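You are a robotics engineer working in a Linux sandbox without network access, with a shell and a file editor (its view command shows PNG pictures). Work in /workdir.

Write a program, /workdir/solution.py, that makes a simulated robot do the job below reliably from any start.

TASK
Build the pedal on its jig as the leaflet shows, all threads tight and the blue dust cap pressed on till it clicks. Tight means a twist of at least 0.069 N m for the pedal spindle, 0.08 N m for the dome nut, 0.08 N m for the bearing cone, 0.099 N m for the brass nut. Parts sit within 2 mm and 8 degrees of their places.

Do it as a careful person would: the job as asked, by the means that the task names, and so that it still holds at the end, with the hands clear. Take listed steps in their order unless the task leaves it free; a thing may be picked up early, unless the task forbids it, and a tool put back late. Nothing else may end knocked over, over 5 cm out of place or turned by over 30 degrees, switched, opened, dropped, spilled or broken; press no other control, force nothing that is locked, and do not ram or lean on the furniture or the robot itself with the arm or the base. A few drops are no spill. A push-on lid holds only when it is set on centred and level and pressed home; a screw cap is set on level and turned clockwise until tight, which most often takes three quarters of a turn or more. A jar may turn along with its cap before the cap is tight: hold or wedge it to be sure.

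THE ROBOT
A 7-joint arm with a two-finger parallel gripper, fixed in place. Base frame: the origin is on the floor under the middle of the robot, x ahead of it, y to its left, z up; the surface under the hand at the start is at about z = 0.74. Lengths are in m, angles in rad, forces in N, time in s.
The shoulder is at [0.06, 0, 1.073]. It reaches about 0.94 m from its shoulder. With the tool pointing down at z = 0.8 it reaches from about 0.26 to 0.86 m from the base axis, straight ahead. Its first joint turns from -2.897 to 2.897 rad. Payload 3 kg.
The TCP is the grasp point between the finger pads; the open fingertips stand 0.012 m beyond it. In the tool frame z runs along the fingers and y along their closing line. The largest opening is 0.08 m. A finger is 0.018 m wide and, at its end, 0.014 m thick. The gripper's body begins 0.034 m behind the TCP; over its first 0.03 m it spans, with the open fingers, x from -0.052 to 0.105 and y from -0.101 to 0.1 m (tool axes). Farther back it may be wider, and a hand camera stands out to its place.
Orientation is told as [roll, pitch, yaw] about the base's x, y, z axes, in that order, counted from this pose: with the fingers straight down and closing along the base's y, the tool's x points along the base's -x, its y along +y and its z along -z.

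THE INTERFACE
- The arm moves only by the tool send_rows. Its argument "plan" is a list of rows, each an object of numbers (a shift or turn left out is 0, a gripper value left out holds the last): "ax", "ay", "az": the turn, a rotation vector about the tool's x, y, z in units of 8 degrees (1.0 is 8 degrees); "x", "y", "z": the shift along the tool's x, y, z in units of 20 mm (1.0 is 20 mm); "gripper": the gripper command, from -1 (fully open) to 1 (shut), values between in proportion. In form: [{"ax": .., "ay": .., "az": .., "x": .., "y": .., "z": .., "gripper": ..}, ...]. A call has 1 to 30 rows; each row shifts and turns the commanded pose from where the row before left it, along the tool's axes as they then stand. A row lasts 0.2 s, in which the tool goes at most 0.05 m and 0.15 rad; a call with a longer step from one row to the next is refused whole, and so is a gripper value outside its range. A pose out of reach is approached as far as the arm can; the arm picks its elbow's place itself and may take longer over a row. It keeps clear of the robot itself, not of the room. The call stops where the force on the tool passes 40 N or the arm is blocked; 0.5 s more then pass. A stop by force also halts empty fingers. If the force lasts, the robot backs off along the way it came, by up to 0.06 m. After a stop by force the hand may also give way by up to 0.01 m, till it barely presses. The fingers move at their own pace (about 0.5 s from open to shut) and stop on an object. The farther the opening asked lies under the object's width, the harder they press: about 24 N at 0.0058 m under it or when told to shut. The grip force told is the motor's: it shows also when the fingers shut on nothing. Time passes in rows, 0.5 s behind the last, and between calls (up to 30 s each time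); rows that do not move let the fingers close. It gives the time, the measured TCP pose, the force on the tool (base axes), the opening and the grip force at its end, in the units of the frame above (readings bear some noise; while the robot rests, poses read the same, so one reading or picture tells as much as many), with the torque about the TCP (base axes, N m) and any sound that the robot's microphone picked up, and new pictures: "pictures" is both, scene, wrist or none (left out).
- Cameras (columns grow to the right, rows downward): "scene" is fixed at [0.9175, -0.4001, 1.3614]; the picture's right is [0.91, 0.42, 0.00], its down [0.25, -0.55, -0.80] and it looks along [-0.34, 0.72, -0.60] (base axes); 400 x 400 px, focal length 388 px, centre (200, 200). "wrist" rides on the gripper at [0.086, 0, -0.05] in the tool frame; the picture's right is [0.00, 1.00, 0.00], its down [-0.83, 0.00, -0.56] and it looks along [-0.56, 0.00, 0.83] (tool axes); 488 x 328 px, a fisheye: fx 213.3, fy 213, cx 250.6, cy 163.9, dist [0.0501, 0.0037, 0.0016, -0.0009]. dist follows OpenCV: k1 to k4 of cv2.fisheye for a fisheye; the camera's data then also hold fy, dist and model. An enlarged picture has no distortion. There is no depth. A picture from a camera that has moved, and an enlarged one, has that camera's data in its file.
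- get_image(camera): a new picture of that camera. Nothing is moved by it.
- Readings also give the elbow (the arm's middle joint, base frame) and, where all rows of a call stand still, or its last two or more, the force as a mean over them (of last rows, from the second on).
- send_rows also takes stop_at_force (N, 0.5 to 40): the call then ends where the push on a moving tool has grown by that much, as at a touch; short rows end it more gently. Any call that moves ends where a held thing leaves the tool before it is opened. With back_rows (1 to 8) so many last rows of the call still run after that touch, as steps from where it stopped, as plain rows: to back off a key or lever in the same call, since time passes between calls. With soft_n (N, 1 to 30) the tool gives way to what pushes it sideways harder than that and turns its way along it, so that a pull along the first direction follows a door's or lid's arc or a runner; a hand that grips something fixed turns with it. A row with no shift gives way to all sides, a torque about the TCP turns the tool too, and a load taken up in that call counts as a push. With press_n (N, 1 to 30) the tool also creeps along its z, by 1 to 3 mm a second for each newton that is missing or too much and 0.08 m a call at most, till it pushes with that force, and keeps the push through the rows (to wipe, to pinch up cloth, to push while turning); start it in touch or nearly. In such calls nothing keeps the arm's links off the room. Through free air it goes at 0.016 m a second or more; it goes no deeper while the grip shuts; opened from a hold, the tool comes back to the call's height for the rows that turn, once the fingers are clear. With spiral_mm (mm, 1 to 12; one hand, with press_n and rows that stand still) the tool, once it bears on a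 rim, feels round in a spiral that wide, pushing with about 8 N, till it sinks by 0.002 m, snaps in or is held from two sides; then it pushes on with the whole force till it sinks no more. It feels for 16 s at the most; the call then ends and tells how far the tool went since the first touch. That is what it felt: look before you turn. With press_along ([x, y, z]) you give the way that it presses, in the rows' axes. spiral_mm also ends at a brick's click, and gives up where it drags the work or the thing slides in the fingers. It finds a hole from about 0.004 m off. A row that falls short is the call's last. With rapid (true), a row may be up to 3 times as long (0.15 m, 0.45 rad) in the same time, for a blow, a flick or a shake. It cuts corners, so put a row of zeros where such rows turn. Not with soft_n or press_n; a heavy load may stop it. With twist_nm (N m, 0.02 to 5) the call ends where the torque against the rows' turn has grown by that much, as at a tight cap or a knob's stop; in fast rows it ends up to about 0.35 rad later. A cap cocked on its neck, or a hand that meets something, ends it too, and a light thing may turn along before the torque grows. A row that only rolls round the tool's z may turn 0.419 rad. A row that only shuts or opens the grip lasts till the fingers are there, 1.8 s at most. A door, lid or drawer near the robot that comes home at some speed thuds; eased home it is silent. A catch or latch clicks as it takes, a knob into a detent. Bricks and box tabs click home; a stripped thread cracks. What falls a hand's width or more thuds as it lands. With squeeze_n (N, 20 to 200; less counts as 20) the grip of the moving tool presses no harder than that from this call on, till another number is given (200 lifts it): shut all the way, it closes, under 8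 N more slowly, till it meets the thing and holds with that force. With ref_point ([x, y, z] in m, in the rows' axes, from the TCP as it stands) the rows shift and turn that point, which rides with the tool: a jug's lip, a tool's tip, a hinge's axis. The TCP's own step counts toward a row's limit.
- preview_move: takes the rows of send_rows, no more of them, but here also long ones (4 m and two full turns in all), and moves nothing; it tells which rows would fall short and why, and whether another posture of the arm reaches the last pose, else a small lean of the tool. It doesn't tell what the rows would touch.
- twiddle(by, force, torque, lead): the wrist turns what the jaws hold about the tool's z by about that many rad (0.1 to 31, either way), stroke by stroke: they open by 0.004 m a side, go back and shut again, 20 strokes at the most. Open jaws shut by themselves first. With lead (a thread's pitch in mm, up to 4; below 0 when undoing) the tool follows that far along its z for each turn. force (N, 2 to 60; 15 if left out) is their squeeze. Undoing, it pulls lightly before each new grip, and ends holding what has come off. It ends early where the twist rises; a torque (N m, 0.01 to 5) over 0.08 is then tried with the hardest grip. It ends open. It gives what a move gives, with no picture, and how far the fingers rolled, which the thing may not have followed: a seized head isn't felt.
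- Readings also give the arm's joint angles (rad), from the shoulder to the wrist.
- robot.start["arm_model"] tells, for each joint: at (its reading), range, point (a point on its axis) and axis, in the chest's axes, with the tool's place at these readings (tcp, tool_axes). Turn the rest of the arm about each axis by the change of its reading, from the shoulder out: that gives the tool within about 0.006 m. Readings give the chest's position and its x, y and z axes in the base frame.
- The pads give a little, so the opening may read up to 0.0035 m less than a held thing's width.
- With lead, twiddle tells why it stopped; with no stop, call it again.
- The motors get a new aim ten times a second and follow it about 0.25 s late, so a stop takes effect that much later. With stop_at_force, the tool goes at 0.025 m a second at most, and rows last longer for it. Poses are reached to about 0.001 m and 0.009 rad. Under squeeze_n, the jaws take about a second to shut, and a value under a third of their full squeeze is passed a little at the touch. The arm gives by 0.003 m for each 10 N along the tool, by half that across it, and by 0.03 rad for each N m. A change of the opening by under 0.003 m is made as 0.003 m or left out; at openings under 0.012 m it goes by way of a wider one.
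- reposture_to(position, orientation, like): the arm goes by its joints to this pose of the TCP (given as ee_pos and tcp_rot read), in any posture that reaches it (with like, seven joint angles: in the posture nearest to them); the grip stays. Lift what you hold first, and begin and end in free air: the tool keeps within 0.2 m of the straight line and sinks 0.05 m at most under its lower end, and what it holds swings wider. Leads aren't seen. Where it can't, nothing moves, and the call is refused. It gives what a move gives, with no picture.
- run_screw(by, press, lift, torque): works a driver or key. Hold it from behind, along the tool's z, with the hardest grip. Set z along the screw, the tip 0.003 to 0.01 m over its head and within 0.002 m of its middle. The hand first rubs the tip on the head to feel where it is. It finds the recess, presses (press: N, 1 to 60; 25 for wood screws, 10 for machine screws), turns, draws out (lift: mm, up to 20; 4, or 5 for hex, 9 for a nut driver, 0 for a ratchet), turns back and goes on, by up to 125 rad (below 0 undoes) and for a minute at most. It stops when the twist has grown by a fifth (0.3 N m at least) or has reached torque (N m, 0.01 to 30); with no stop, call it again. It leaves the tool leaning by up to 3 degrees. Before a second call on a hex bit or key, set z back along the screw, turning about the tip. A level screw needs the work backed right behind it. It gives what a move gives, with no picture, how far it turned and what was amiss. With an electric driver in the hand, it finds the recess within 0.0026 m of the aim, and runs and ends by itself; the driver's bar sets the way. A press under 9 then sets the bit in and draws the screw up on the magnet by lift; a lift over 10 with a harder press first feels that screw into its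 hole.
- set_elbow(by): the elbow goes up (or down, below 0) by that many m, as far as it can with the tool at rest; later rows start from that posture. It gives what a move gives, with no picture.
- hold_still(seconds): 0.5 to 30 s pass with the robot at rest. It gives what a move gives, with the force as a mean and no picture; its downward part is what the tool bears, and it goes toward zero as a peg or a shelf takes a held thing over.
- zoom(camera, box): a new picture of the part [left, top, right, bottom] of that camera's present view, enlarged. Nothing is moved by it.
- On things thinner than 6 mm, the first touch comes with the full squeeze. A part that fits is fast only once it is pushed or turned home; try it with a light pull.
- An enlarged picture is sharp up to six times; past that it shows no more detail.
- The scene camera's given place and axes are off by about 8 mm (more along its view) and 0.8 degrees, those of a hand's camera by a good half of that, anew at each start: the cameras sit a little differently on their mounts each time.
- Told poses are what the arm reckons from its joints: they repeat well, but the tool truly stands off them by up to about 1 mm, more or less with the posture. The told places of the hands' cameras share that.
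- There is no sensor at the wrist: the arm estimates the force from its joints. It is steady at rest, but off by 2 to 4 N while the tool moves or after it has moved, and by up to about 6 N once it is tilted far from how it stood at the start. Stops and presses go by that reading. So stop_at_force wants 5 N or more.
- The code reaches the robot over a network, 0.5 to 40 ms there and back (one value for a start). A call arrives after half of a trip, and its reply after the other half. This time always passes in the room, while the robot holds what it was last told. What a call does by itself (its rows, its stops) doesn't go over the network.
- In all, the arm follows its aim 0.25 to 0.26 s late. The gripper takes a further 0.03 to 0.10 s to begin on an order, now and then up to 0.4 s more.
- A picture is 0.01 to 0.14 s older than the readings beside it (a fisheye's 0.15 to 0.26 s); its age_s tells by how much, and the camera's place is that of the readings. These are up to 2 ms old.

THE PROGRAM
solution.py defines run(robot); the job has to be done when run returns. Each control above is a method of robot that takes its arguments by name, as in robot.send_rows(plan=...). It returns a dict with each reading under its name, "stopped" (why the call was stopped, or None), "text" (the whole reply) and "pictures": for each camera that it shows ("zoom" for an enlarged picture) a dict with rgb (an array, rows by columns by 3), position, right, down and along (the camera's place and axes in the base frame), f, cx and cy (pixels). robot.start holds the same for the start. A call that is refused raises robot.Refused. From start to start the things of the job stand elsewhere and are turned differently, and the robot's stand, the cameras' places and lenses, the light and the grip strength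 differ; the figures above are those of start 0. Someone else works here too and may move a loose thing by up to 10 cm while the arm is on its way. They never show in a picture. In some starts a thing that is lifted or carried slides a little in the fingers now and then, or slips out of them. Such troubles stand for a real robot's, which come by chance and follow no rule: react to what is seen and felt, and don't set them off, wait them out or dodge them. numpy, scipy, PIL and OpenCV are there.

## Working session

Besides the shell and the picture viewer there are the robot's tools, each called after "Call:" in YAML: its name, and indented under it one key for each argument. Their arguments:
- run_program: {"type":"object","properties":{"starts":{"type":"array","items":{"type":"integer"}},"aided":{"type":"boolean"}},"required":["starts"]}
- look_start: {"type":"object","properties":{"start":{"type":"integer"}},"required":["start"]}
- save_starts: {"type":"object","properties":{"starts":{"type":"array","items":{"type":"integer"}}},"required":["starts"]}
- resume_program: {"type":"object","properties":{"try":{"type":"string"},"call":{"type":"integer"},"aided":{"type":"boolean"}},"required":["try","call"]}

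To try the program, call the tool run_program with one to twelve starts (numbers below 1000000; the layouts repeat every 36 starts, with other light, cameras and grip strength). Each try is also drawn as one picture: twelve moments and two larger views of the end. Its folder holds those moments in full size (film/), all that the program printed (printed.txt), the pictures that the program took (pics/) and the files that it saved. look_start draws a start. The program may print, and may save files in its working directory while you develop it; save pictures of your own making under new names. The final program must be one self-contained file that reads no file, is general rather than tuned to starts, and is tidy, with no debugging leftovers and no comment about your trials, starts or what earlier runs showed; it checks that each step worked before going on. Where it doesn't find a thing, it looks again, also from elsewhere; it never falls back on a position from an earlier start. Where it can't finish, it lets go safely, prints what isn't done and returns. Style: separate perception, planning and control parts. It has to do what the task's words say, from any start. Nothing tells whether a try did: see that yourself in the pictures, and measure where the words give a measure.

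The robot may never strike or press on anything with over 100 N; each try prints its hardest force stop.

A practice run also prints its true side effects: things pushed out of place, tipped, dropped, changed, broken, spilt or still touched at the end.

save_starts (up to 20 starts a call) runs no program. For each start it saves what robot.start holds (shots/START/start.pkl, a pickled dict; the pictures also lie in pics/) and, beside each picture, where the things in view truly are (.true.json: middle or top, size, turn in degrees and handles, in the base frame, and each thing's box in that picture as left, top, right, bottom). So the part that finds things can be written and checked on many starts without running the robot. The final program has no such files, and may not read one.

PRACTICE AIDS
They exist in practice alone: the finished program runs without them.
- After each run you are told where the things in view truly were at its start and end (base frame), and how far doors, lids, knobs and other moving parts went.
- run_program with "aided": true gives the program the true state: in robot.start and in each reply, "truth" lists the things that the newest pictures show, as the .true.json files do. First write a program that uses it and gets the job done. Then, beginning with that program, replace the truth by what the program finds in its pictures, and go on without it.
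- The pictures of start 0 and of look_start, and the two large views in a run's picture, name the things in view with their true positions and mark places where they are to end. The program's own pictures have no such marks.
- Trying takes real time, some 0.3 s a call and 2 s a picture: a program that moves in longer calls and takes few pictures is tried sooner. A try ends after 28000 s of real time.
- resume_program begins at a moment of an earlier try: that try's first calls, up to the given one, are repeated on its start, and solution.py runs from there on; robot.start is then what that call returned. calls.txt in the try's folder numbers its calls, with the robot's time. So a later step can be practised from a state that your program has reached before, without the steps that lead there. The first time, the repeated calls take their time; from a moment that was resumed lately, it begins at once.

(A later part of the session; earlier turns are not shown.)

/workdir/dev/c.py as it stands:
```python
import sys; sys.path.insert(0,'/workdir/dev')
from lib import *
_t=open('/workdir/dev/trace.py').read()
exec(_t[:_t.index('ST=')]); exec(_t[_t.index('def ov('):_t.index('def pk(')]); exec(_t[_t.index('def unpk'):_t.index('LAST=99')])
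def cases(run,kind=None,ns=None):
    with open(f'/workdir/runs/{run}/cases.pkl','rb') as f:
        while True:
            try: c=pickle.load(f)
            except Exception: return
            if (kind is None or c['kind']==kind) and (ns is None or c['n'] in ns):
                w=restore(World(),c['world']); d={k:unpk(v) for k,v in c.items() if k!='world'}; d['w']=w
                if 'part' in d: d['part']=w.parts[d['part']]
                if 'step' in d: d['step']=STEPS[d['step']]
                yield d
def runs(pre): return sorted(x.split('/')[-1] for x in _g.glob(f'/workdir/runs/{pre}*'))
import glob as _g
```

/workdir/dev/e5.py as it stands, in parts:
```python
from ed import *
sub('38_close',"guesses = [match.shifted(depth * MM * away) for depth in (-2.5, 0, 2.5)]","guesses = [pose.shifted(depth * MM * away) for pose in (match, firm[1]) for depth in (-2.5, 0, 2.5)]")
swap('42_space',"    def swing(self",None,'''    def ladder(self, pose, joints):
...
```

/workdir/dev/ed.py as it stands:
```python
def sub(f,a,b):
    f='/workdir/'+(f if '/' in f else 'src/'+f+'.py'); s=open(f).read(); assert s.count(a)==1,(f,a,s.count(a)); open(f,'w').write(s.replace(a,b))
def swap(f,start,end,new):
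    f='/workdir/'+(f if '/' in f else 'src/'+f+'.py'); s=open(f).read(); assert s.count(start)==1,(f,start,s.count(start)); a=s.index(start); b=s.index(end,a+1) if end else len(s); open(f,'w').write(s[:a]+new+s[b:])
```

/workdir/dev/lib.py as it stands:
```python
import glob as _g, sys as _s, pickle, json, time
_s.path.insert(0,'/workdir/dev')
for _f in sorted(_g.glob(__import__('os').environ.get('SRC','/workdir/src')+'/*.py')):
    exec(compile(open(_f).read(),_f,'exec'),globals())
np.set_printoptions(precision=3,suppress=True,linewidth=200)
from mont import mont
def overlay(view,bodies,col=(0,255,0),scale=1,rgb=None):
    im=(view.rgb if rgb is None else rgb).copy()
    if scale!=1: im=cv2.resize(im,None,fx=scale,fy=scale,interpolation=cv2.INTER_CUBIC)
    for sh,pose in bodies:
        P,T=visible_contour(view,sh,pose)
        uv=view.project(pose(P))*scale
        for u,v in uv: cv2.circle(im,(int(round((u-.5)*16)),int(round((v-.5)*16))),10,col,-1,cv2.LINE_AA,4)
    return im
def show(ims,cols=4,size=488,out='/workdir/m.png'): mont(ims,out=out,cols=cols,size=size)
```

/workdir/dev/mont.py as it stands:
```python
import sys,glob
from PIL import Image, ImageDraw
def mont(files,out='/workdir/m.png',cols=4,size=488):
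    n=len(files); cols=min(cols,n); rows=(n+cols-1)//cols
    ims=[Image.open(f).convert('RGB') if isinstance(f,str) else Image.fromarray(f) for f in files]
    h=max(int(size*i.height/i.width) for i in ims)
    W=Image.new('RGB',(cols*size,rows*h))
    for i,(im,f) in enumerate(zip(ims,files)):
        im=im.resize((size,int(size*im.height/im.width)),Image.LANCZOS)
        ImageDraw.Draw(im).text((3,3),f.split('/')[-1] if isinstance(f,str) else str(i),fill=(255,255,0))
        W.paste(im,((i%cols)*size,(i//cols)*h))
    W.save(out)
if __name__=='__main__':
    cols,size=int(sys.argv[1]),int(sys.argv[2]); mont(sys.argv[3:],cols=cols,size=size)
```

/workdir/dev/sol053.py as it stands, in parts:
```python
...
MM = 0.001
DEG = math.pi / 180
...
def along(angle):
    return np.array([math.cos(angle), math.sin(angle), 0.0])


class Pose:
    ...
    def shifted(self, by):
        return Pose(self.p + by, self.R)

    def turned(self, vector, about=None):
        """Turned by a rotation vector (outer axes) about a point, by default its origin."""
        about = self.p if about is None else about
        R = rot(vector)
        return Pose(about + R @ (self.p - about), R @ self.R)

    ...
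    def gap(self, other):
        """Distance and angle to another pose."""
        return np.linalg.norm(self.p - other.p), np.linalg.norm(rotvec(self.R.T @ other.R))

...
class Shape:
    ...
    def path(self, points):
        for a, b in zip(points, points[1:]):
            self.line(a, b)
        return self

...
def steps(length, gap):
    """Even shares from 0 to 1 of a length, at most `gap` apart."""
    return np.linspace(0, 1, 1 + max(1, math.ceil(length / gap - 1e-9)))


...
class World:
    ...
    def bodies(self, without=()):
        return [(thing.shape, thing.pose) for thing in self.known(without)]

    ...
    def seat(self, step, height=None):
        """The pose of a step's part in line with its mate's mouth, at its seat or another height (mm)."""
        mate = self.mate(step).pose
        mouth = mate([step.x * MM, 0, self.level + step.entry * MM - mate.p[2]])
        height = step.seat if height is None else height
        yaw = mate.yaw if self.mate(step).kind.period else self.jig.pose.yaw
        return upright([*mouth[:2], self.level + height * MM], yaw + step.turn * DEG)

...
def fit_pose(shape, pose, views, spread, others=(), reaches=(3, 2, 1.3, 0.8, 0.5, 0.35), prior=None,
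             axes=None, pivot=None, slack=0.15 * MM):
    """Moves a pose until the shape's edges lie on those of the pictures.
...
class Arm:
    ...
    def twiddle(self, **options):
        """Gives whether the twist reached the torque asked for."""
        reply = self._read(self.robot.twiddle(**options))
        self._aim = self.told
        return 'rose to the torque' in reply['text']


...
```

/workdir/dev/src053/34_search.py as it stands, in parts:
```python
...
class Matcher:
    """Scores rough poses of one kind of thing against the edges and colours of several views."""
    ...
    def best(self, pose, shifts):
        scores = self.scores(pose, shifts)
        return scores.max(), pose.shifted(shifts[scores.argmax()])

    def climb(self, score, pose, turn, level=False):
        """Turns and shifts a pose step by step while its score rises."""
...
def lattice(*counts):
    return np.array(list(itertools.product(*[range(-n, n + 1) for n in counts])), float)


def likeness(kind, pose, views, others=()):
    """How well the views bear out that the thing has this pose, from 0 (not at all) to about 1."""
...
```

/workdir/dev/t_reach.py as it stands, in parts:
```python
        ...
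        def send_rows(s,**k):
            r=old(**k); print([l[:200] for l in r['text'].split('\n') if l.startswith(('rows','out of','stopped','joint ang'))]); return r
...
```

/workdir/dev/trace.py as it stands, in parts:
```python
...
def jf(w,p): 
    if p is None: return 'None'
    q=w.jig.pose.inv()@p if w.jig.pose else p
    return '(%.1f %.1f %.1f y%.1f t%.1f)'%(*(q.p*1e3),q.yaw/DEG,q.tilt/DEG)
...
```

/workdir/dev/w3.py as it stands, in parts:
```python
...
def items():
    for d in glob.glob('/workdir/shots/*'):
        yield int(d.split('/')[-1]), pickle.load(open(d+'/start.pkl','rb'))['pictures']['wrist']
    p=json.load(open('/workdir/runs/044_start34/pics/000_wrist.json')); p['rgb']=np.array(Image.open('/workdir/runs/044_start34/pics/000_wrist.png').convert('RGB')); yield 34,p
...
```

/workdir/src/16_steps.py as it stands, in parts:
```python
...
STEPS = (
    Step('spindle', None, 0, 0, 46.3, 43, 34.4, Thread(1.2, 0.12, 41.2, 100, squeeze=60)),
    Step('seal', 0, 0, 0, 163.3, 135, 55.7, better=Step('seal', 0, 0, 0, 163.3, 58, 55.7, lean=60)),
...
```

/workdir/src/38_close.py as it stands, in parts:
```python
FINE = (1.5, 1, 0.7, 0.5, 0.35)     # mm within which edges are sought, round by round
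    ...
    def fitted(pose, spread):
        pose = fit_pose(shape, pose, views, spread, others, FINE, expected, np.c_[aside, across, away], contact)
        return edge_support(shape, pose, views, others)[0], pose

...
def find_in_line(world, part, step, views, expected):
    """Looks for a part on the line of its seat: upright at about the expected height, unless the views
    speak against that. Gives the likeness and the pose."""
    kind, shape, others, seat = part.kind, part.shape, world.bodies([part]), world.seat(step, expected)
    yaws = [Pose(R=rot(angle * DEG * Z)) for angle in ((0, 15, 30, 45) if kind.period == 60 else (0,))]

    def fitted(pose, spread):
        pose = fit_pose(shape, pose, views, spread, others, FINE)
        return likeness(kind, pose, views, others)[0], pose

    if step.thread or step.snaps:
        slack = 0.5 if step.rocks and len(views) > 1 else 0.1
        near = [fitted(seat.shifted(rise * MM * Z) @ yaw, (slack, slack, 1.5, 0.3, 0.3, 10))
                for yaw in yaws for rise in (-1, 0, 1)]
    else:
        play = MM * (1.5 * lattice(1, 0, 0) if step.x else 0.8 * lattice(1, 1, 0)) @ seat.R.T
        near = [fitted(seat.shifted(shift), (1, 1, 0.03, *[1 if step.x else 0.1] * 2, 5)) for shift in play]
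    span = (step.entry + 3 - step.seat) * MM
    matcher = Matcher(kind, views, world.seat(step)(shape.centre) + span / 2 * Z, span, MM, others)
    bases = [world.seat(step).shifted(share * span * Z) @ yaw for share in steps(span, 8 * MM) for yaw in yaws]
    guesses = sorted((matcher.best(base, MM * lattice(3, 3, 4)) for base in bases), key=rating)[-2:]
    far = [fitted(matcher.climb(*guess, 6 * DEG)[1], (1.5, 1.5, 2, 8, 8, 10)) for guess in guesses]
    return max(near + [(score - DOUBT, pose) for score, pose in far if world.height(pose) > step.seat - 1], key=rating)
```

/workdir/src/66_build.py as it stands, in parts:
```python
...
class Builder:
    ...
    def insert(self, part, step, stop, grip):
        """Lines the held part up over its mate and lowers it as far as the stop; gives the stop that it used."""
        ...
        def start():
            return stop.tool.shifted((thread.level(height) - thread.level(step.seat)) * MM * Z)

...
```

```bash
cd /workdir; for d in runs/055_start*; do echo "## $d"; grep -B1 "passed its limit" $d/log.txt | cut -c1-130;  awk '/== STEP 1 /{f=1} /== STEP 2 /{f=0} f' $d/log.txt | grep -E 'lower short|release|line #|TROUBLE|took|hold #' | sed -E 's/^ *[0-9]+ +[0-9]+ +//; s/lower short ([0-9.]+).*/sh\1/; s/release \([-0-9.]+ [-0-9.]+ ([0-9.]+) y[-0-9.]+ (t[0-9.]+)\)/rel\1\2/; s/line #[0-9]+ seal (s[0-9.]+) \([-0-9.]+ [-0-9.]+ ([0-9.]+) y[-0-9.]+ (t[0-9.]+).*/L\1,\2\3/; s/took (o[0-9.]+)\S* (F[0-9]+).*/\1\2/; s/hold #[0-9]+ (s[0-9.]+).*/h\1/' | tr '\n' ' '; echo; done
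```

```text
## runs/055_start367
o27.3F18 TROUBLE the seal slipped out of the jaws o0.0 F2.1 Ls0.22,55.7t0.0 Ls0.20,55.7t0.0 o20.2F3 hs0.39 sh1.7 rel57.4t0.4 Ls0.90,55.7t0.1 
## runs/055_start374
 371 201   * twiddle z134.8 F [-0.2, 0.5, -1.5] o18.5 fingers rolled: 1.92 | strokes: 2
 375 203   * twiddle z134.6 F [1.7, -0.1, -2.0] o10.6 stopped: the force on the tool passed its limit at 40 N (the readings are fr
o27.5F18 hs0.80 rel58.3t0.3 Ls0.79,55.7t0.1 
## runs/055_start400
 234 121   * twiddle z133.8 F [-1.1, 0.4, -1.1] o18.9 fingers rolled: 1.92 | strokes: 2
 246 123   * twiddle z134.1 F [0.1, 0.3, -0.2] o10.5 stopped: the force on the tool passed its limit at 40 N (the readings are fro
o27.3F21 TROUBLE the seal slipped out of the jaws o0.0 F13.5 Ls0.19,55.7t0.0 Ls0.19,55.7t0.0 o27.3F18 hs0.81 rel56.7t0.2 Ls0.89,55.7t0.1 
## runs/055_start401
o27.2F18 TROUBLE the seal slipped out of the jaws o0.0 F0.1 Ls0.22,55.7t0.0 Ls0.22,55.7t0.0 o20.8F17 hs0.86 rel2.2t0.2 o19.2F3 hs0.40 rel0.6t0.3 o20.4F2 hs0.43 rel122.5t0.1 Ls0.80,57.8t8.8 Ls0.69,57.9t9.1 TROUBLE the seal did not go on o80.0 F0.0 o27.2F17 hs0.81 sh2.0 hs0.85 sh1.6 rel56.4t0.3 Ls0.87,55.7t0.1 
## runs/055_start403
 219 120   * twiddle z135.4 F [1.1, -0.4, 0.3] o18.6 fingers rolled: 1.92 | strokes: 2
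 223 122   * twiddle z135.3 F [-0.4, 1.3, 0.9] o10.4 stopped: the force on the tool passed its limit at 40 N (the readings are fro
o27.4F17 TROUBLE the seal slipped out of the jaws o1.0 F0.1 Ls0.21,55.7t0.0 Ls0.21,55.7t0.0 o20.3F2 hs0.33 rel122.7t0.1 Ls0.52,55.7t0.0 
## runs/055_start405
o27.6F16 TROUBLE the seal slipped out of the jaws o0.0 F1.4 Ls0.21,55.7t0.0 Ls0.21,55.7t0.0 o27.4F18 hs0.82 sh2.1 hs0.84 rel57.9t0.1 Ls0.88,55.7t0.1 
```

```bash
cd /workdir; sed -n 119,122p runs/055_start403/calls.txt; cat > solution.py <<'E'
import math
def run(robot):
    g=lambda o:1-o/40
    def rows(plan,**k): return robot.send_rows(plan=plan,**k)
    def hit(r): return 'X' if 'passed its limit' in (r['stopped'] or '') else '.'
    sign=[1]
    def tw(f):
        sign[0]*=-1; r=robot.twiddle(by=0.2*sign[0],force=f,lead=1.2,torque=0.12)
        if hit(r)=='X': sign[0]*=-1
        return r
    def own(): return hit(rows([{'gripper':1}],squeeze_n=20))
    def staged(): return hit(rows([{'gripper':g(14)},{},{'gripper':1}],squeeze_n=20))
    ways={'own':own,'staged':staged,'tw60':lambda:hit(tw(60)),'tw21':lambda:hit(tw(21)),'own+tw60':lambda:own()+hit(tw(60))+' '}
    import numpy as np
    from scipy.spatial.transform import Rotation
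    p0=np.array(robot.start['ee_pos'])
    for off in (0,1,-1,2):
        out=[]
        for name,f in ways.items():
            s=''
            for i in range(4):
                r=rows([{'gripper':g(20.8)}])
                R=Rotation.from_euler('xyz',r['tcp_rot']).as_matrix()@np.diag([-1,1,-1])
                d=(R.T@(p0-np.array(r['ee_pos']))+[0,off*1e-3,0])/0.02
                rows([dict(zip('xyz',map(float,d)))])
                s+=f()
            out.append(name+' '+s)
        print(off,' | '.join(out))
    for q in (20,22,200): 
        rows([{'gripper':g(20.8)}]); r=rows([{'gripper':1}],squeeze_n=q); r=robot.hold_still(seconds=1); print(q,r['gripper_force'],r['opening'])
    rows([{'gripper':g(20.8)}])
E
```

```text
119 212.5 s send_rows
120 219.3 s twiddle
121 222.7 s send_rows
122 223.4 s twiddle
```

Call:
resume_program:
  try: "055_start403"
  call: 121
  aided: true

```text
start 403: the program ran to its end; ended at 665 s after 266 calls; force stops 2, the hardest at 48 N; side effects: none; picture: runs/056_start403/film.png
truly, at the start (base frame, m): red seal ring middle [0.809, 0.336, 0.766], turned 180.0 degrees; ball cage middle [0.749, 0.336, 0.764], turned 180.0 degrees; ball cage middle [0.689, 0.337, 0.764], turned 180.0 degrees; rod plate middle [0.87, 0.178, 0.784], turned -55.0 degrees; pedal barrel middle [0.709, 0.161, 0.785], turned 180.0 degrees; rubber block middle [0.493, 0.371, 0.775], turned -127.0 degrees; amber reflector middle [0.416, 0.245, 0.779], turned -179.0 degrees; rubber block middle [0.382, -0.015, 0.775], turned -64.0 degrees; amber reflector middle [0.358, 0.244, 0.779], turned -179.0 degrees; cup plate middle [0.749, 0.284, 0.767], turned 180.0 degrees; cone washer middle [0.357, 0.304, 0.763], turned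 -179.0 degrees; pedal spindle middle [0.794, 0.16, 0.816], turned 180.0 degrees; dome nut middle [0.276, 0.224, 0.756], turned -61.0 degrees; bearing cone middle [0.415, 0.305, 0.766], turned -179.0 degrees; brass nut middle [0.299, 0.303, 0.763], turned -179.0 degrees; blue dust cap middle [0.554, 0.399, 0.754], turned -106.0 degrees
truly, at the end (base frame, m): red seal ring middle [0.809, 0.336, 0.766], turned 180.0 degrees; ball cage middle [0.749, 0.336, 0.764], turned 180.0 degrees; ball cage middle [0.689, 0.337, 0.764], turned 180.0 degrees; rod plate middle [0.87, 0.178, 0.784], turned -55.0 degrees; pedal barrel middle [0.709, 0.161, 0.785], turned 180.0 degrees; rubber block middle [0.493, 0.371, 0.775], turned -127.0 degrees; amber reflector middle [0.416, 0.245, 0.779], turned -179.0 degrees; rubber block middle [0.382, -0.015, 0.775], turned -64.0 degrees; amber reflector middle [0.358, 0.244, 0.779], turned -179.0 degrees; cup plate middle [0.749, 0.284, 0.767], turned 180.0 degrees; cone washer middle [0.357, 0.304, 0.763], turned -179.0 degrees; pedal spindle middle [0.54, 0.245, 0.839], turned 4.0 degrees; dome nut middle [0.518, 0.25, 0.756], turned -70.0 degrees; dome nut middle [0.276, 0.224, 0.756], turned -61.0 degrees; bearing cone middle [0.415, 0.305, 0.766], turned -179.0 degrees; brass nut middle [0.299, 0.303, 0.763], turned -179.0 degrees
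0 own .... | staged .... | tw60 .... | tw21 .... | own+tw60 .. .. .. .. 
1 own .... | staged .... | tw60 .... | tw21 .... | own+tw60 .. .. .. .. 
-1 own .... | staged .... | tw60 X... | tw21 .... | own+tw60 .. .. .. .. 
2 own .... | staged .... | tw60 X... | tw21 .... | own+tw60 .. .. .. .. 
20 21.0 0.0105
22 20.3 0.0105
200 37.7 0.0104
```

```bash
cd /workdir; sed -i 's/41.2, 100, squeeze=60)/41.2, 100, squeeze=25)/' src/16_steps.py; python dev/mont.py 2 800 runs/055_start403/o*line_seal* runs/055_start403/o*line_cage* runs/055_start367/o*line_cage* $(ls runs/055_start367/o*line_seal* | tail -1); grep -n "^SURE\|^FAINT\|CERTAIN =" src/*.py
```

```text
src/34_search.py:4:FAINT, LIKELY, SURE, CLEAR, CERTAIN = 0.18, 0.3, 0.42, 0.52, 0.64
```

View /workdir/m.png

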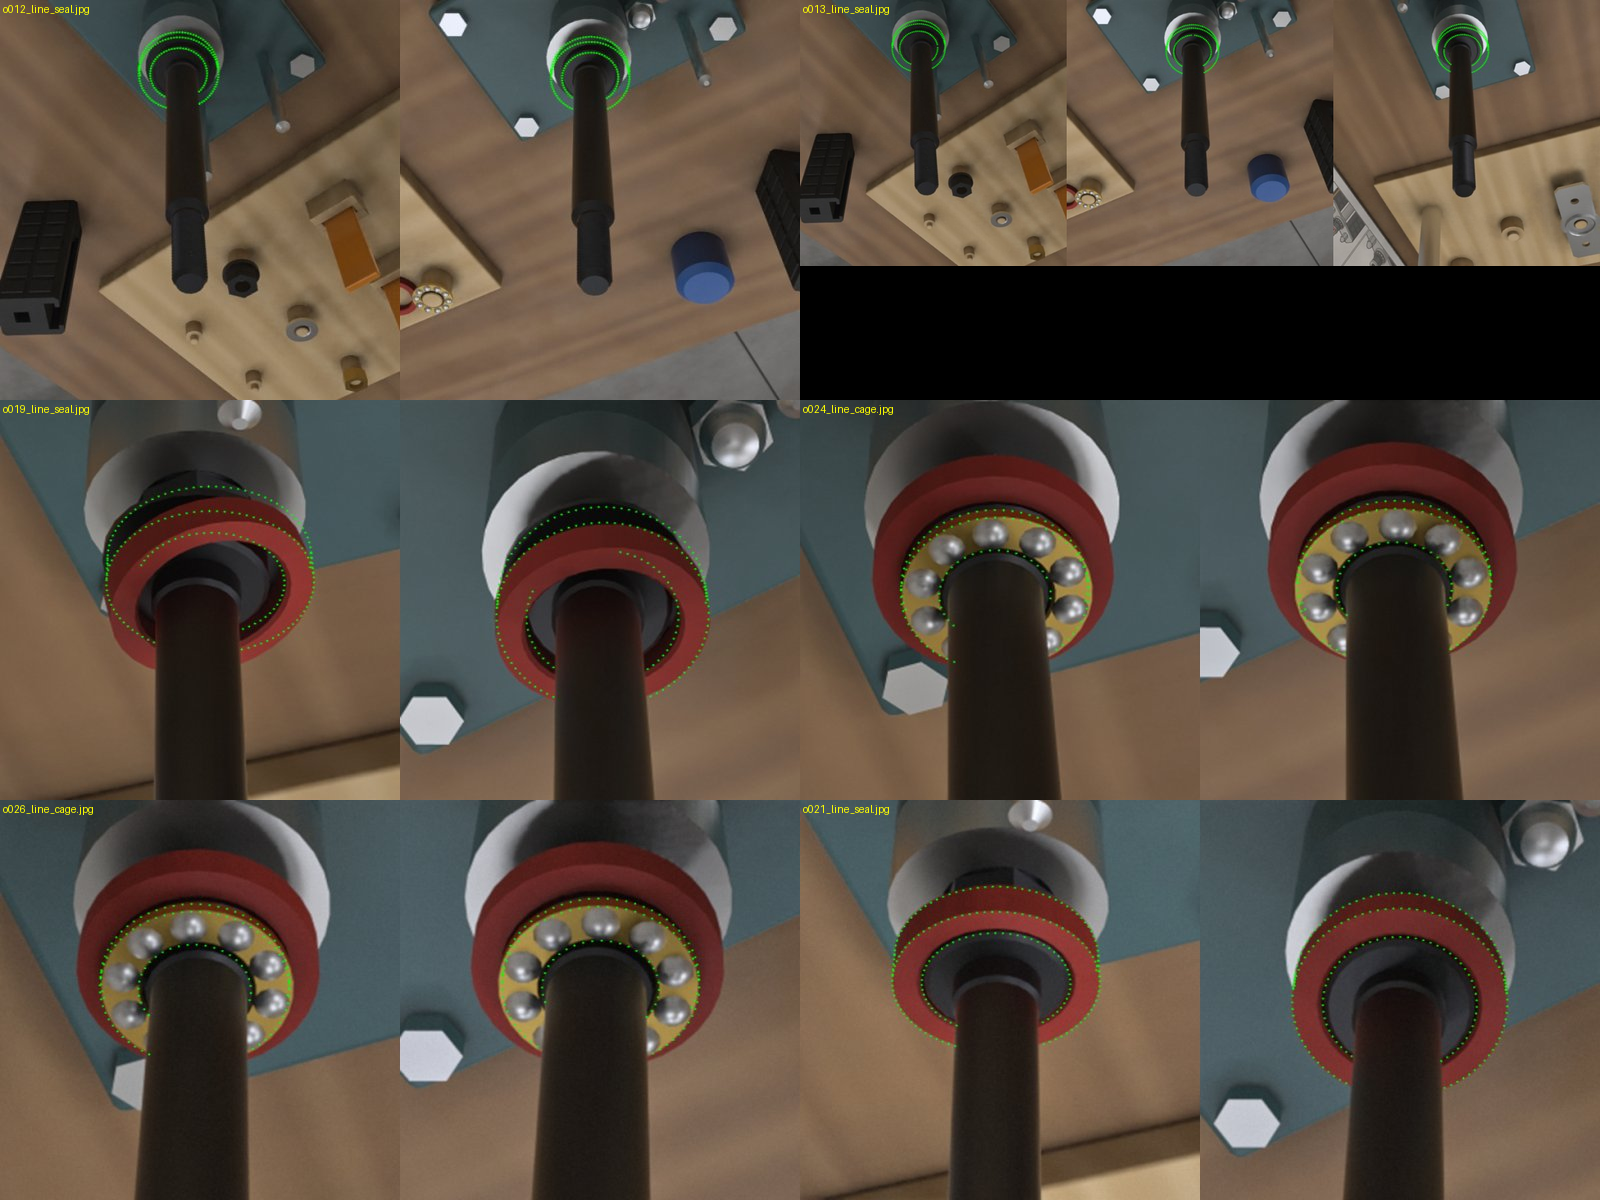

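```bash
cd /workdir; sed -n 1,148p src/34_search.py; cat > dev/h10.py <<'E'
from c import *
for r,ns in (('055_start403',[19]),):
  for c in cases(r,'line',ns):
    w,part,step,views=c['w'],c['part'],c['step'],c['views']; kind=part.kind; shape=part.shape; others=w.bodies([part])
    span=(step.entry+3-step.seat)*MM
    m=Matcher(kind,views,w.seat(step)(shape.centre)+span/2*Z,span,MM,others)
    gs=sorted((m.best(w.seat(step).shifted(s*span*Z),MM*lattice(3,3,4)) for s in steps(span,8*MM)),key=rating)[-2:]
    for g in gs:
        cl=m.climb(*g,6*DEG); p=fit_pose(shape,cl[1],views,(1.5,1.5,2,8,8,10),others,FINE)
        print('%.2f'%g[0],jf(w,g[1]),'%.2f'%cl[0],jf(w,cl[1]),'%.2f'%likeness(kind,p,views,others)[0],jf(w,p))
    for a in range(0,360,60):
        s=w.seat(step); g=s.turned(15*DEG*along(a*DEG)).shifted(3*MM*Z)
        p=fit_pose(shape,g,views,(1.5,1.5,2,8,8,10),others,FINE); b=m.best(g,MM*lattice(2,2,2)); cl=m.climb(*b,6*DEG); q=fit_pose(shape,cl[1],views,(1.5,1.5,2,8,8,10),others,FINE)
        print(a,'%.2f'%likeness(kind,p,views,others)[0],jf(w,p),'| %.2f %.2f'%(b[0],cl[0]),'%.2f'%likeness(kind,q,views,others)[0],jf(w,q))
E
cd dev; python h10.py
```

```text
# Likenesses from which a place is worth a visit, a thing counts as found, as found beyond doubt, and as well seen.
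FAINT, LIKELY, SURE, CLEAR, CERTAIN = 0.18, 0.3, 0.42, 0.52, 0.64


class Matcher:
    """Scores rough poses of one kind of thing against the edges and colours of several views."""

    WAYS = 8

    def __init__(self, kind, views, centre, span, step, others=()):
        self.kind, self.step, self.others = kind, step, others
        self.maps = []
        around = centre + (kind.shape.radius + span) * np.array(list(itertools.product((-1, 1), (-1, 1), (0,))))
        around = np.vstack([around, centre + kind.shape.radius * Z])
        for view in views:
            if view.inside(view.project(centre), -0.5 * span * view.scale(centre)):
                part = view.crop(around, 0.01, step / 3)
                if part is not None:
                    self.maps.append((part, self._cues(part, step * part.scale(centre))))

    def _cues(self, view, cell):
        """Nearness to an edge of each direction, and to the right colour."""
        dx, dy = (cv2.Sobel(view.tone, cv2.CV_32F, *order) / 8 for order in ((1, 0), (0, 1)))
        xx, xy, yy = (dx * dx).sum(2), (dx * dy).sum(2), (dy * dy).sum(2)
        slopes = [np.sqrt(np.abs(c * c * xx + 2 * c * s * xy + s * s * yy))
                  for c, s, _ in map(along, np.arange(self.WAYS) * math.pi / self.WAYS)]
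        reach = np.ones((2 * max(1, round(cell / 3)) + 1,) * 2, np.uint8)
        cues = []
        for k, slope in enumerate(slopes):
            edge = np.clip((slope - 1.5 * slopes[k - self.WAYS // 2] - 0.008) / 0.035, 0, 1).astype(np.float32)
            near = cv2.GaussianBlur(cv2.dilate(edge, reach), (0, 0), cell / 3)
            cues.append(near - 0.6 * cv2.blur(near, (int(7 * cell) | 1,) * 2))
        cues.append(cv2.GaussianBlur(np.float32(view.colours == self.kind.colour), (0, 0), cell / 2))
        return np.array(cues)

    def scores(self, pose, shifts):
        """The score of the pose under each of the shifts."""
        shape, total, weight = self.kind.shape, np.zeros(len(shifts)), 0
        centre = pose(shape.centre)
        for view, cues in self.maps:
            points, tangents = visible_contour(view, shape, pose, self.others, most=70)
            if len(points) < 8:
                continue
            pixels, normals = image_normals(view, pose(points), tangents @ pose.R.T)
            ways = np.round(np.arctan2(normals[:, 1], normals[:, 0]) / math.pi * self.WAYS).astype(int) % self.WAYS
            core = view.project(pose(shape.core[:20]))
            core = core[view.inside(core)]
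            layers = np.r_[ways, np.full(len(core), self.WAYS)]
            shares = np.r_[np.ones(len(ways)), np.full(len(core), 0.35 * len(ways) / max(len(core), 1))]
            moved = np.round(view.project(centre + shifts) - view.project(centre)).astype(np.int32)
            pixels = np.vstack([pixels, core]).astype(np.int32)
            places = (layers * view.size[1] + pixels[:, 1]) * view.size[0] + pixels[:, 0]
            total += cues.take((moved[:, 1] * view.size[0] + moved[:, 0])[:, None] + places, mode='clip') @ shares
            weight += len(ways)
        return total / (weight + 10)

    def best(self, pose, shifts):
        scores = self.scores(pose, shifts)
        return scores.max(), pose.shifted(shifts[scores.argmax()])

    def climb(self, score, pose, turn, level=False):
        """Turns and shifts a pose step by step while its score rises."""
        shifts = self.step * lattice(2, 2, 0 if level else 2) * 0.7
        axes = [Z] if level else [*pose.R.T[:2 if not self.kind.period else 3]]
        for _ in range(6):
            centre = pose(self.kind.shape.centre)
            tried = [pose] + [pose.turned(sign * turn * axis, centre) for axis in axes for sign in (1, -1)]
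            gain, better = max((self.best(p, shifts) for p in tried), key=rating)
            if gain < score + 0.004:
                break
            score, pose = gain, better
        return score, pose


def lattice(*counts):
    return np.array(list(itertools.product(*[range(-n, n + 1) for n in counts])), float)


def likeness(kind, pose, views, others=()):
    """How well the views bear out that the thing has this pose, from 0 (not at all) to about 1."""
    support, count = edge_support(kind.shape, pose, views, others)
    core = pose(kind.shape.core)
    colours = np.concatenate([view.colour_at(core[~view.hidden(core, others)]) for view in views] + [[]])
    share = np.sum(colours == kind.colour) / (np.sum(colours != UNSEEN) + 5)
    usual = 0.05 if kind.colour in (METAL, BOARD) else 0.35
    in_view = max([np.mean(view.colour_at(core) != UNSEEN) for view in views] + [0])
    return support * count / (count + 25) * (0.55 + 0.55 * min(1, share / usual)) * min(1, in_view / 0.6), count


def crops(views, kind, pose, margin=0.012):
    parts = [view.crop(pose(kind.shape.hull), margin) for view in views]
    return [part for part in parts if part is not None]


def search_step(kind):
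    return np.clip(kind.shape.radius / 18, 0.8 * MM, 7 * MM)


def attitudes(kind, ups=None):
    return list(kind.orientations(1.7 * search_step(kind) / kind.shape.radius, ups))


def resting_poses(kind, eye, sight, world):
    """The ways in which the thing can rest with its middle on a line of sight."""
    shape, poses = kind.shape, []
    point = eye + sight * (world.level + 0.012 - eye[2]) / sight[2]
    floors = world.floor(point + 0.6 * shape.radius * lattice(1, 1, 0))
    for R, floor in itertools.product(attitudes(kind), {round(floor, 2): floor for floor in floors}.values()):
        height = floor - ((shape.hull - shape.centre) @ R[2]).min()
        poses.append(Pose(eye + sight * (height - eye[2]) / sight[2] - R @ shape.centre, R))
    return poses


def search(kind, views, guesses, span, others=(), level=False):
    """Looks for a thing within `span` of some guessed poses. Gives the likeness and the best pose."""
    shape, step = kind.shape, search_step(kind)
    middles = np.array([guess(shape.centre) for guess in guesses])
    matcher = Matcher(kind, views, middles.mean(0), span + np.ptp(middles, axis=0).max() / 2, step,
                      [] if shape.radius > 0.03 else others)
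    shifts = step * lattice(*[math.ceil(span / step)] * 2, 0)
    found = sorted((matcher.best(guess, shifts) for guess in guesses), key=lambda item: -item[0])
    distinct = found[:1]
    for score, pose in found:
        if score > 0.75 * found[0][0] and not any(alike(kind, pose, other, 0.35) for _, other in distinct):
            distinct.append((score, pose))
            if len(distinct) == (2 if level else 5):
                break
    results = []
    for score, pose in distinct:
        _, pose = matcher.climb(score, pose, 1.7 * step / shape.radius, level)
        parts = crops(views, kind, pose)
        spread = (4, 4, 0.1, 0.05, 0.05, 5) if level else (4, 4, 4, 6, 6, 8)
        pose = fit_pose(shape, pose, parts, spread, others, np.array([1.2, 0.9, 0.6, 0.4]) * step / MM + 0.3)
        score, count = likeness(kind, pose, parts, others)
        results.append(((score - 0.25) * count ** 0.5 * (1 + 0.05 * pose.R[2, 2]), score, pose))
    return max(results, key=rating)[1:]


def alike(kind, a, b, angle):
    """Whether two poses show the thing in about the same place and attitude."""
    if np.linalg.norm(a(kind.shape.centre) - b(kind.shape.centre)) > angle * kind.shape.radius + 2 * MM:
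        return False
    if not kind.period:
        cosine = a.R[:, 2] @ b.R[:, 2]
        return (abs(cosine) if kind.reversible else cosine) > math.cos(angle)
    return min((a @ twin).gap(b)[1] for twin in kind.twins) < angle
0.63 (0.1 -0.9 59.6 y0.0 t0.0) 0.71 (-0.1 -0.7 57.5 y0.0 t8.5) 0.59 (-0.2 -1.2 57.1 y-0.1 t2.4)
0.69 (0.1 -1.9 56.7 y0.0 t0.0) 0.71 (-0.1 -1.2 57.4 y0.0 t6.0) 0.59 (-0.2 -1.2 57.0 y-0.0 t2.3)
0 0.46 (0.4 -0.4 59.6 y-2.0 t18.7) | 0.61 0.72 0.59 (-0.2 -1.2 57.1 y-1.0 t2.3)
60 0.42 (1.0 -0.1 59.6 y0.3 t18.1) | 0.60 0.71 0.59 (-0.2 -1.2 57.0 y-0.8 t2.0)
120 0.88 (-0.0 -0.9 58.6 y2.3 t13.0) | 0.68 0.72 0.88 (-0.0 -1.0 58.6 y2.2 t13.1)
180 0.88 (-0.0 -0.9 58.6 y-0.8 t13.1) | 0.70 0.72 0.88 (-0.0 -1.0 58.6 y-0.2 t13.1)
240 0.53 (-0.1 -1.0 57.2 y1.0 t5.1) | 0.70 0.71 0.60 (-0.3 -1.1 56.9 y-0.0 t3.4)
300 0.48 (-0.6 -0.4 59.0 y-1.4 t19.5) | 0.66 0.71 0.59 (-0.2 -1.2 57.0 y-0.7 t2.3)
```

```bash
cd /workdir; cat > /tmp/e2.py <<'E'
import sys; sys.path.insert(0,'/workdir/dev')
from ed import *
sub('38_close','''    far = [fitted(matcher.climb(*guess, 6 * DEG)[1], (1.5, 1.5, 2, 8, 8, 10)) for guess in guesses]
''','''    guesses = [matcher.climb(*guess, 6 * DEG)[1] for guess in guesses]
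    if kind.props and not kind.period:      # a ring may hang askew just over its seat
        guesses += [world.seat(step, step.seat + 3).turned(15 * DEG * along(way * DEG)) for way in range(0, 360, 60)]
    far = [fitted(pose, (1.5, 1.5, 2, 8, 8, 10)) for pose in guesses]
''')
E
python /tmp/e2.py; cat > dev/h11.py <<'E'
from c import *
import sys
cv2.setNumThreads(1)
n=0; low={}
for r in runs(sys.argv[1]):
  for c in cases(r,'line'):
    w,part=c['w'],c['part']
    if part.name not in('seal','cage','washer'): continue
    s,p=find_in_line(w,part,c['step'],c['views'],c['expected']); n+=1
    if p.gap(c['out'])[0]>0.8*MM or abs(p.tilt-c['out'].tilt)>3*DEG: print(r,c['n'],part.name,'s%.2f'%s,jf(w,p),'was %.2f'%likeness(part.kind,c['out'],c['views'],w.bodies([part]))[0],jf(w,c['out']),flush=True)
print(sys.argv[1],n,'cases')
E
cd dev; nproc; for p in 039 041 044 049 052 055; do timeout 560 python h11.py $p > /tmp/h11_$p.txt 2>&1 & done; wait; cat /tmp/h11_*.txt
```

```text
2
039 50 cases
Traceback (most recent call last):
  File "/workdir/dev/h11.py", line 6, in <module>
    for c in cases(r,'line'):
             ~~~~~^^^^^^^^^^
  File "/workdir/dev/c.py", line 6, in cases
    with open(f'/workdir/runs/{run}/cases.pkl','rb') as f:
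         ~~~~^^^^^^^^^^^^^^^^^^^^^^^^^^^^^^^^^^^^^^^
FileNotFoundError: [Errno 2] No such file or directory: '/workdir/runs/041_start20/cases.pkl'
Traceback (most recent call last):
  File "/workdir/dev/h11.py", line 6, in <module>
    for c in cases(r,'line'):
             ~~~~~^^^^^^^^^^
  File "/workdir/dev/c.py", line 6, in cases
    with open(f'/workdir/runs/{run}/cases.pkl','rb') as f:
         ~~~~^^^^^^^^^^^^^^^^^^^^^^^^^^^^^^^^^^^^^^^
FileNotFoundError: [Errno 2] No such file or directory: '/workdir/runs/044_start34/cases.pkl'
049_start308 90 cage s0.48 (1.2 0.3 140.2 y-0.2 t0.0) was 0.55 (0.6 0.8 140.2 y0.4 t0.1)
049 42 cases
052 50 cases
055_start403 19 seal s0.79 (-0.0 -0.9 58.6 y2.3 t13.0) was 0.53 (-0.2 -1.6 55.7 y-0.0 t0.0)
055_start405 14 seal s0.20 (-1.2 -0.9 55.7 y0.0 t0.0) was 0.20 (-1.2 0.8 55.7 y0.0 t0.0)
055 26 cases
```

```bash
cd /workdir; cat src/*.py > solution.py; python -m py_compile solution.py && echo ok; awk 'length>120' solution.py | wc -l; diff dev/sol053.py solution.py
```

```text
ok
0
578a579
>     squeeze: float = 15     # of the jaws while it is tightened (N); a round part needs more than a hexagon
612c613
<     Step('spindle', None, 0, 0, 46.3, 43, 34.4, Thread(1.2, 0.12, 41.2, 100)),
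---
>     Step('spindle', None, 0, 0, 46.3, 43, 34.4, Thread(1.2, 0.12, 41.2, 100, squeeze=25)),
1604c1605,1606
<     tool, contact, shape = views[0].tool, grip.contact, kind.shape.squeezed(grip.hold.R[1], 1 - kind.give)
---
>     tool, contact, share = views[0].tool, grip.contact, views[0].opening / grip.width
>     shape = kind.shape.squeezed(grip.hold.R[1], share if kind.soft and share < 0.9 else 1 - kind.give)
1660c1662,1665
<     far = [fitted(matcher.climb(*guess, 6 * DEG)[1], (1.5, 1.5, 2, 8, 8, 10)) for guess in guesses]
---
>     guesses = [matcher.climb(*guess, 6 * DEG)[1] for guess in guesses]
>     if kind.props and not kind.period:      # a ring may hang askew just over its seat
>         guesses += [world.seat(step, step.seat + 3).turned(15 * DEG * along(way * DEG)) for way in range(0, 360, 60)]
>     far = [fitted(pose, (1.5, 1.5, 2, 8, 8, 10)) for pose in guesses]
2587,2589c2592,2594
<         """Whether the jaws are closed on a part of about that width. A soft one may hardly press back."""
<         pressing = self.arm.squeeze > 1 or part.kind.soft
<         return pressing and max(width - 5.5 * MM, MM) < self.arm.opening < width + 2.2 * MM
---
>         """Whether the jaws are closed on a part of about that width. A soft one may give, and hardly press back."""
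>         force, narrowest = (0.5, width / 2) if part.kind.soft else (1, max(width - 5.5 * MM, MM))
>         return self.arm.squeeze > force and narrowest < self.arm.opening < width + 2.2 * MM
2654c2659
<             arm.grip(grip.width - 4 * MM if part.kind.soft else 0, squeeze_n=part.kind.squeeze)
---
>             arm.grip(grip.width - 8 * MM if part.kind.soft else 0, squeeze_n=part.kind.squeeze)
3165c3170
<             if arm.twiddle(by=SWEEP, lead=thread.pitch, torque=thread.torque, force=15):
---
>             if arm.twiddle(by=SWEEP, lead=thread.pitch, torque=thread.torque, force=thread.squeeze):
```

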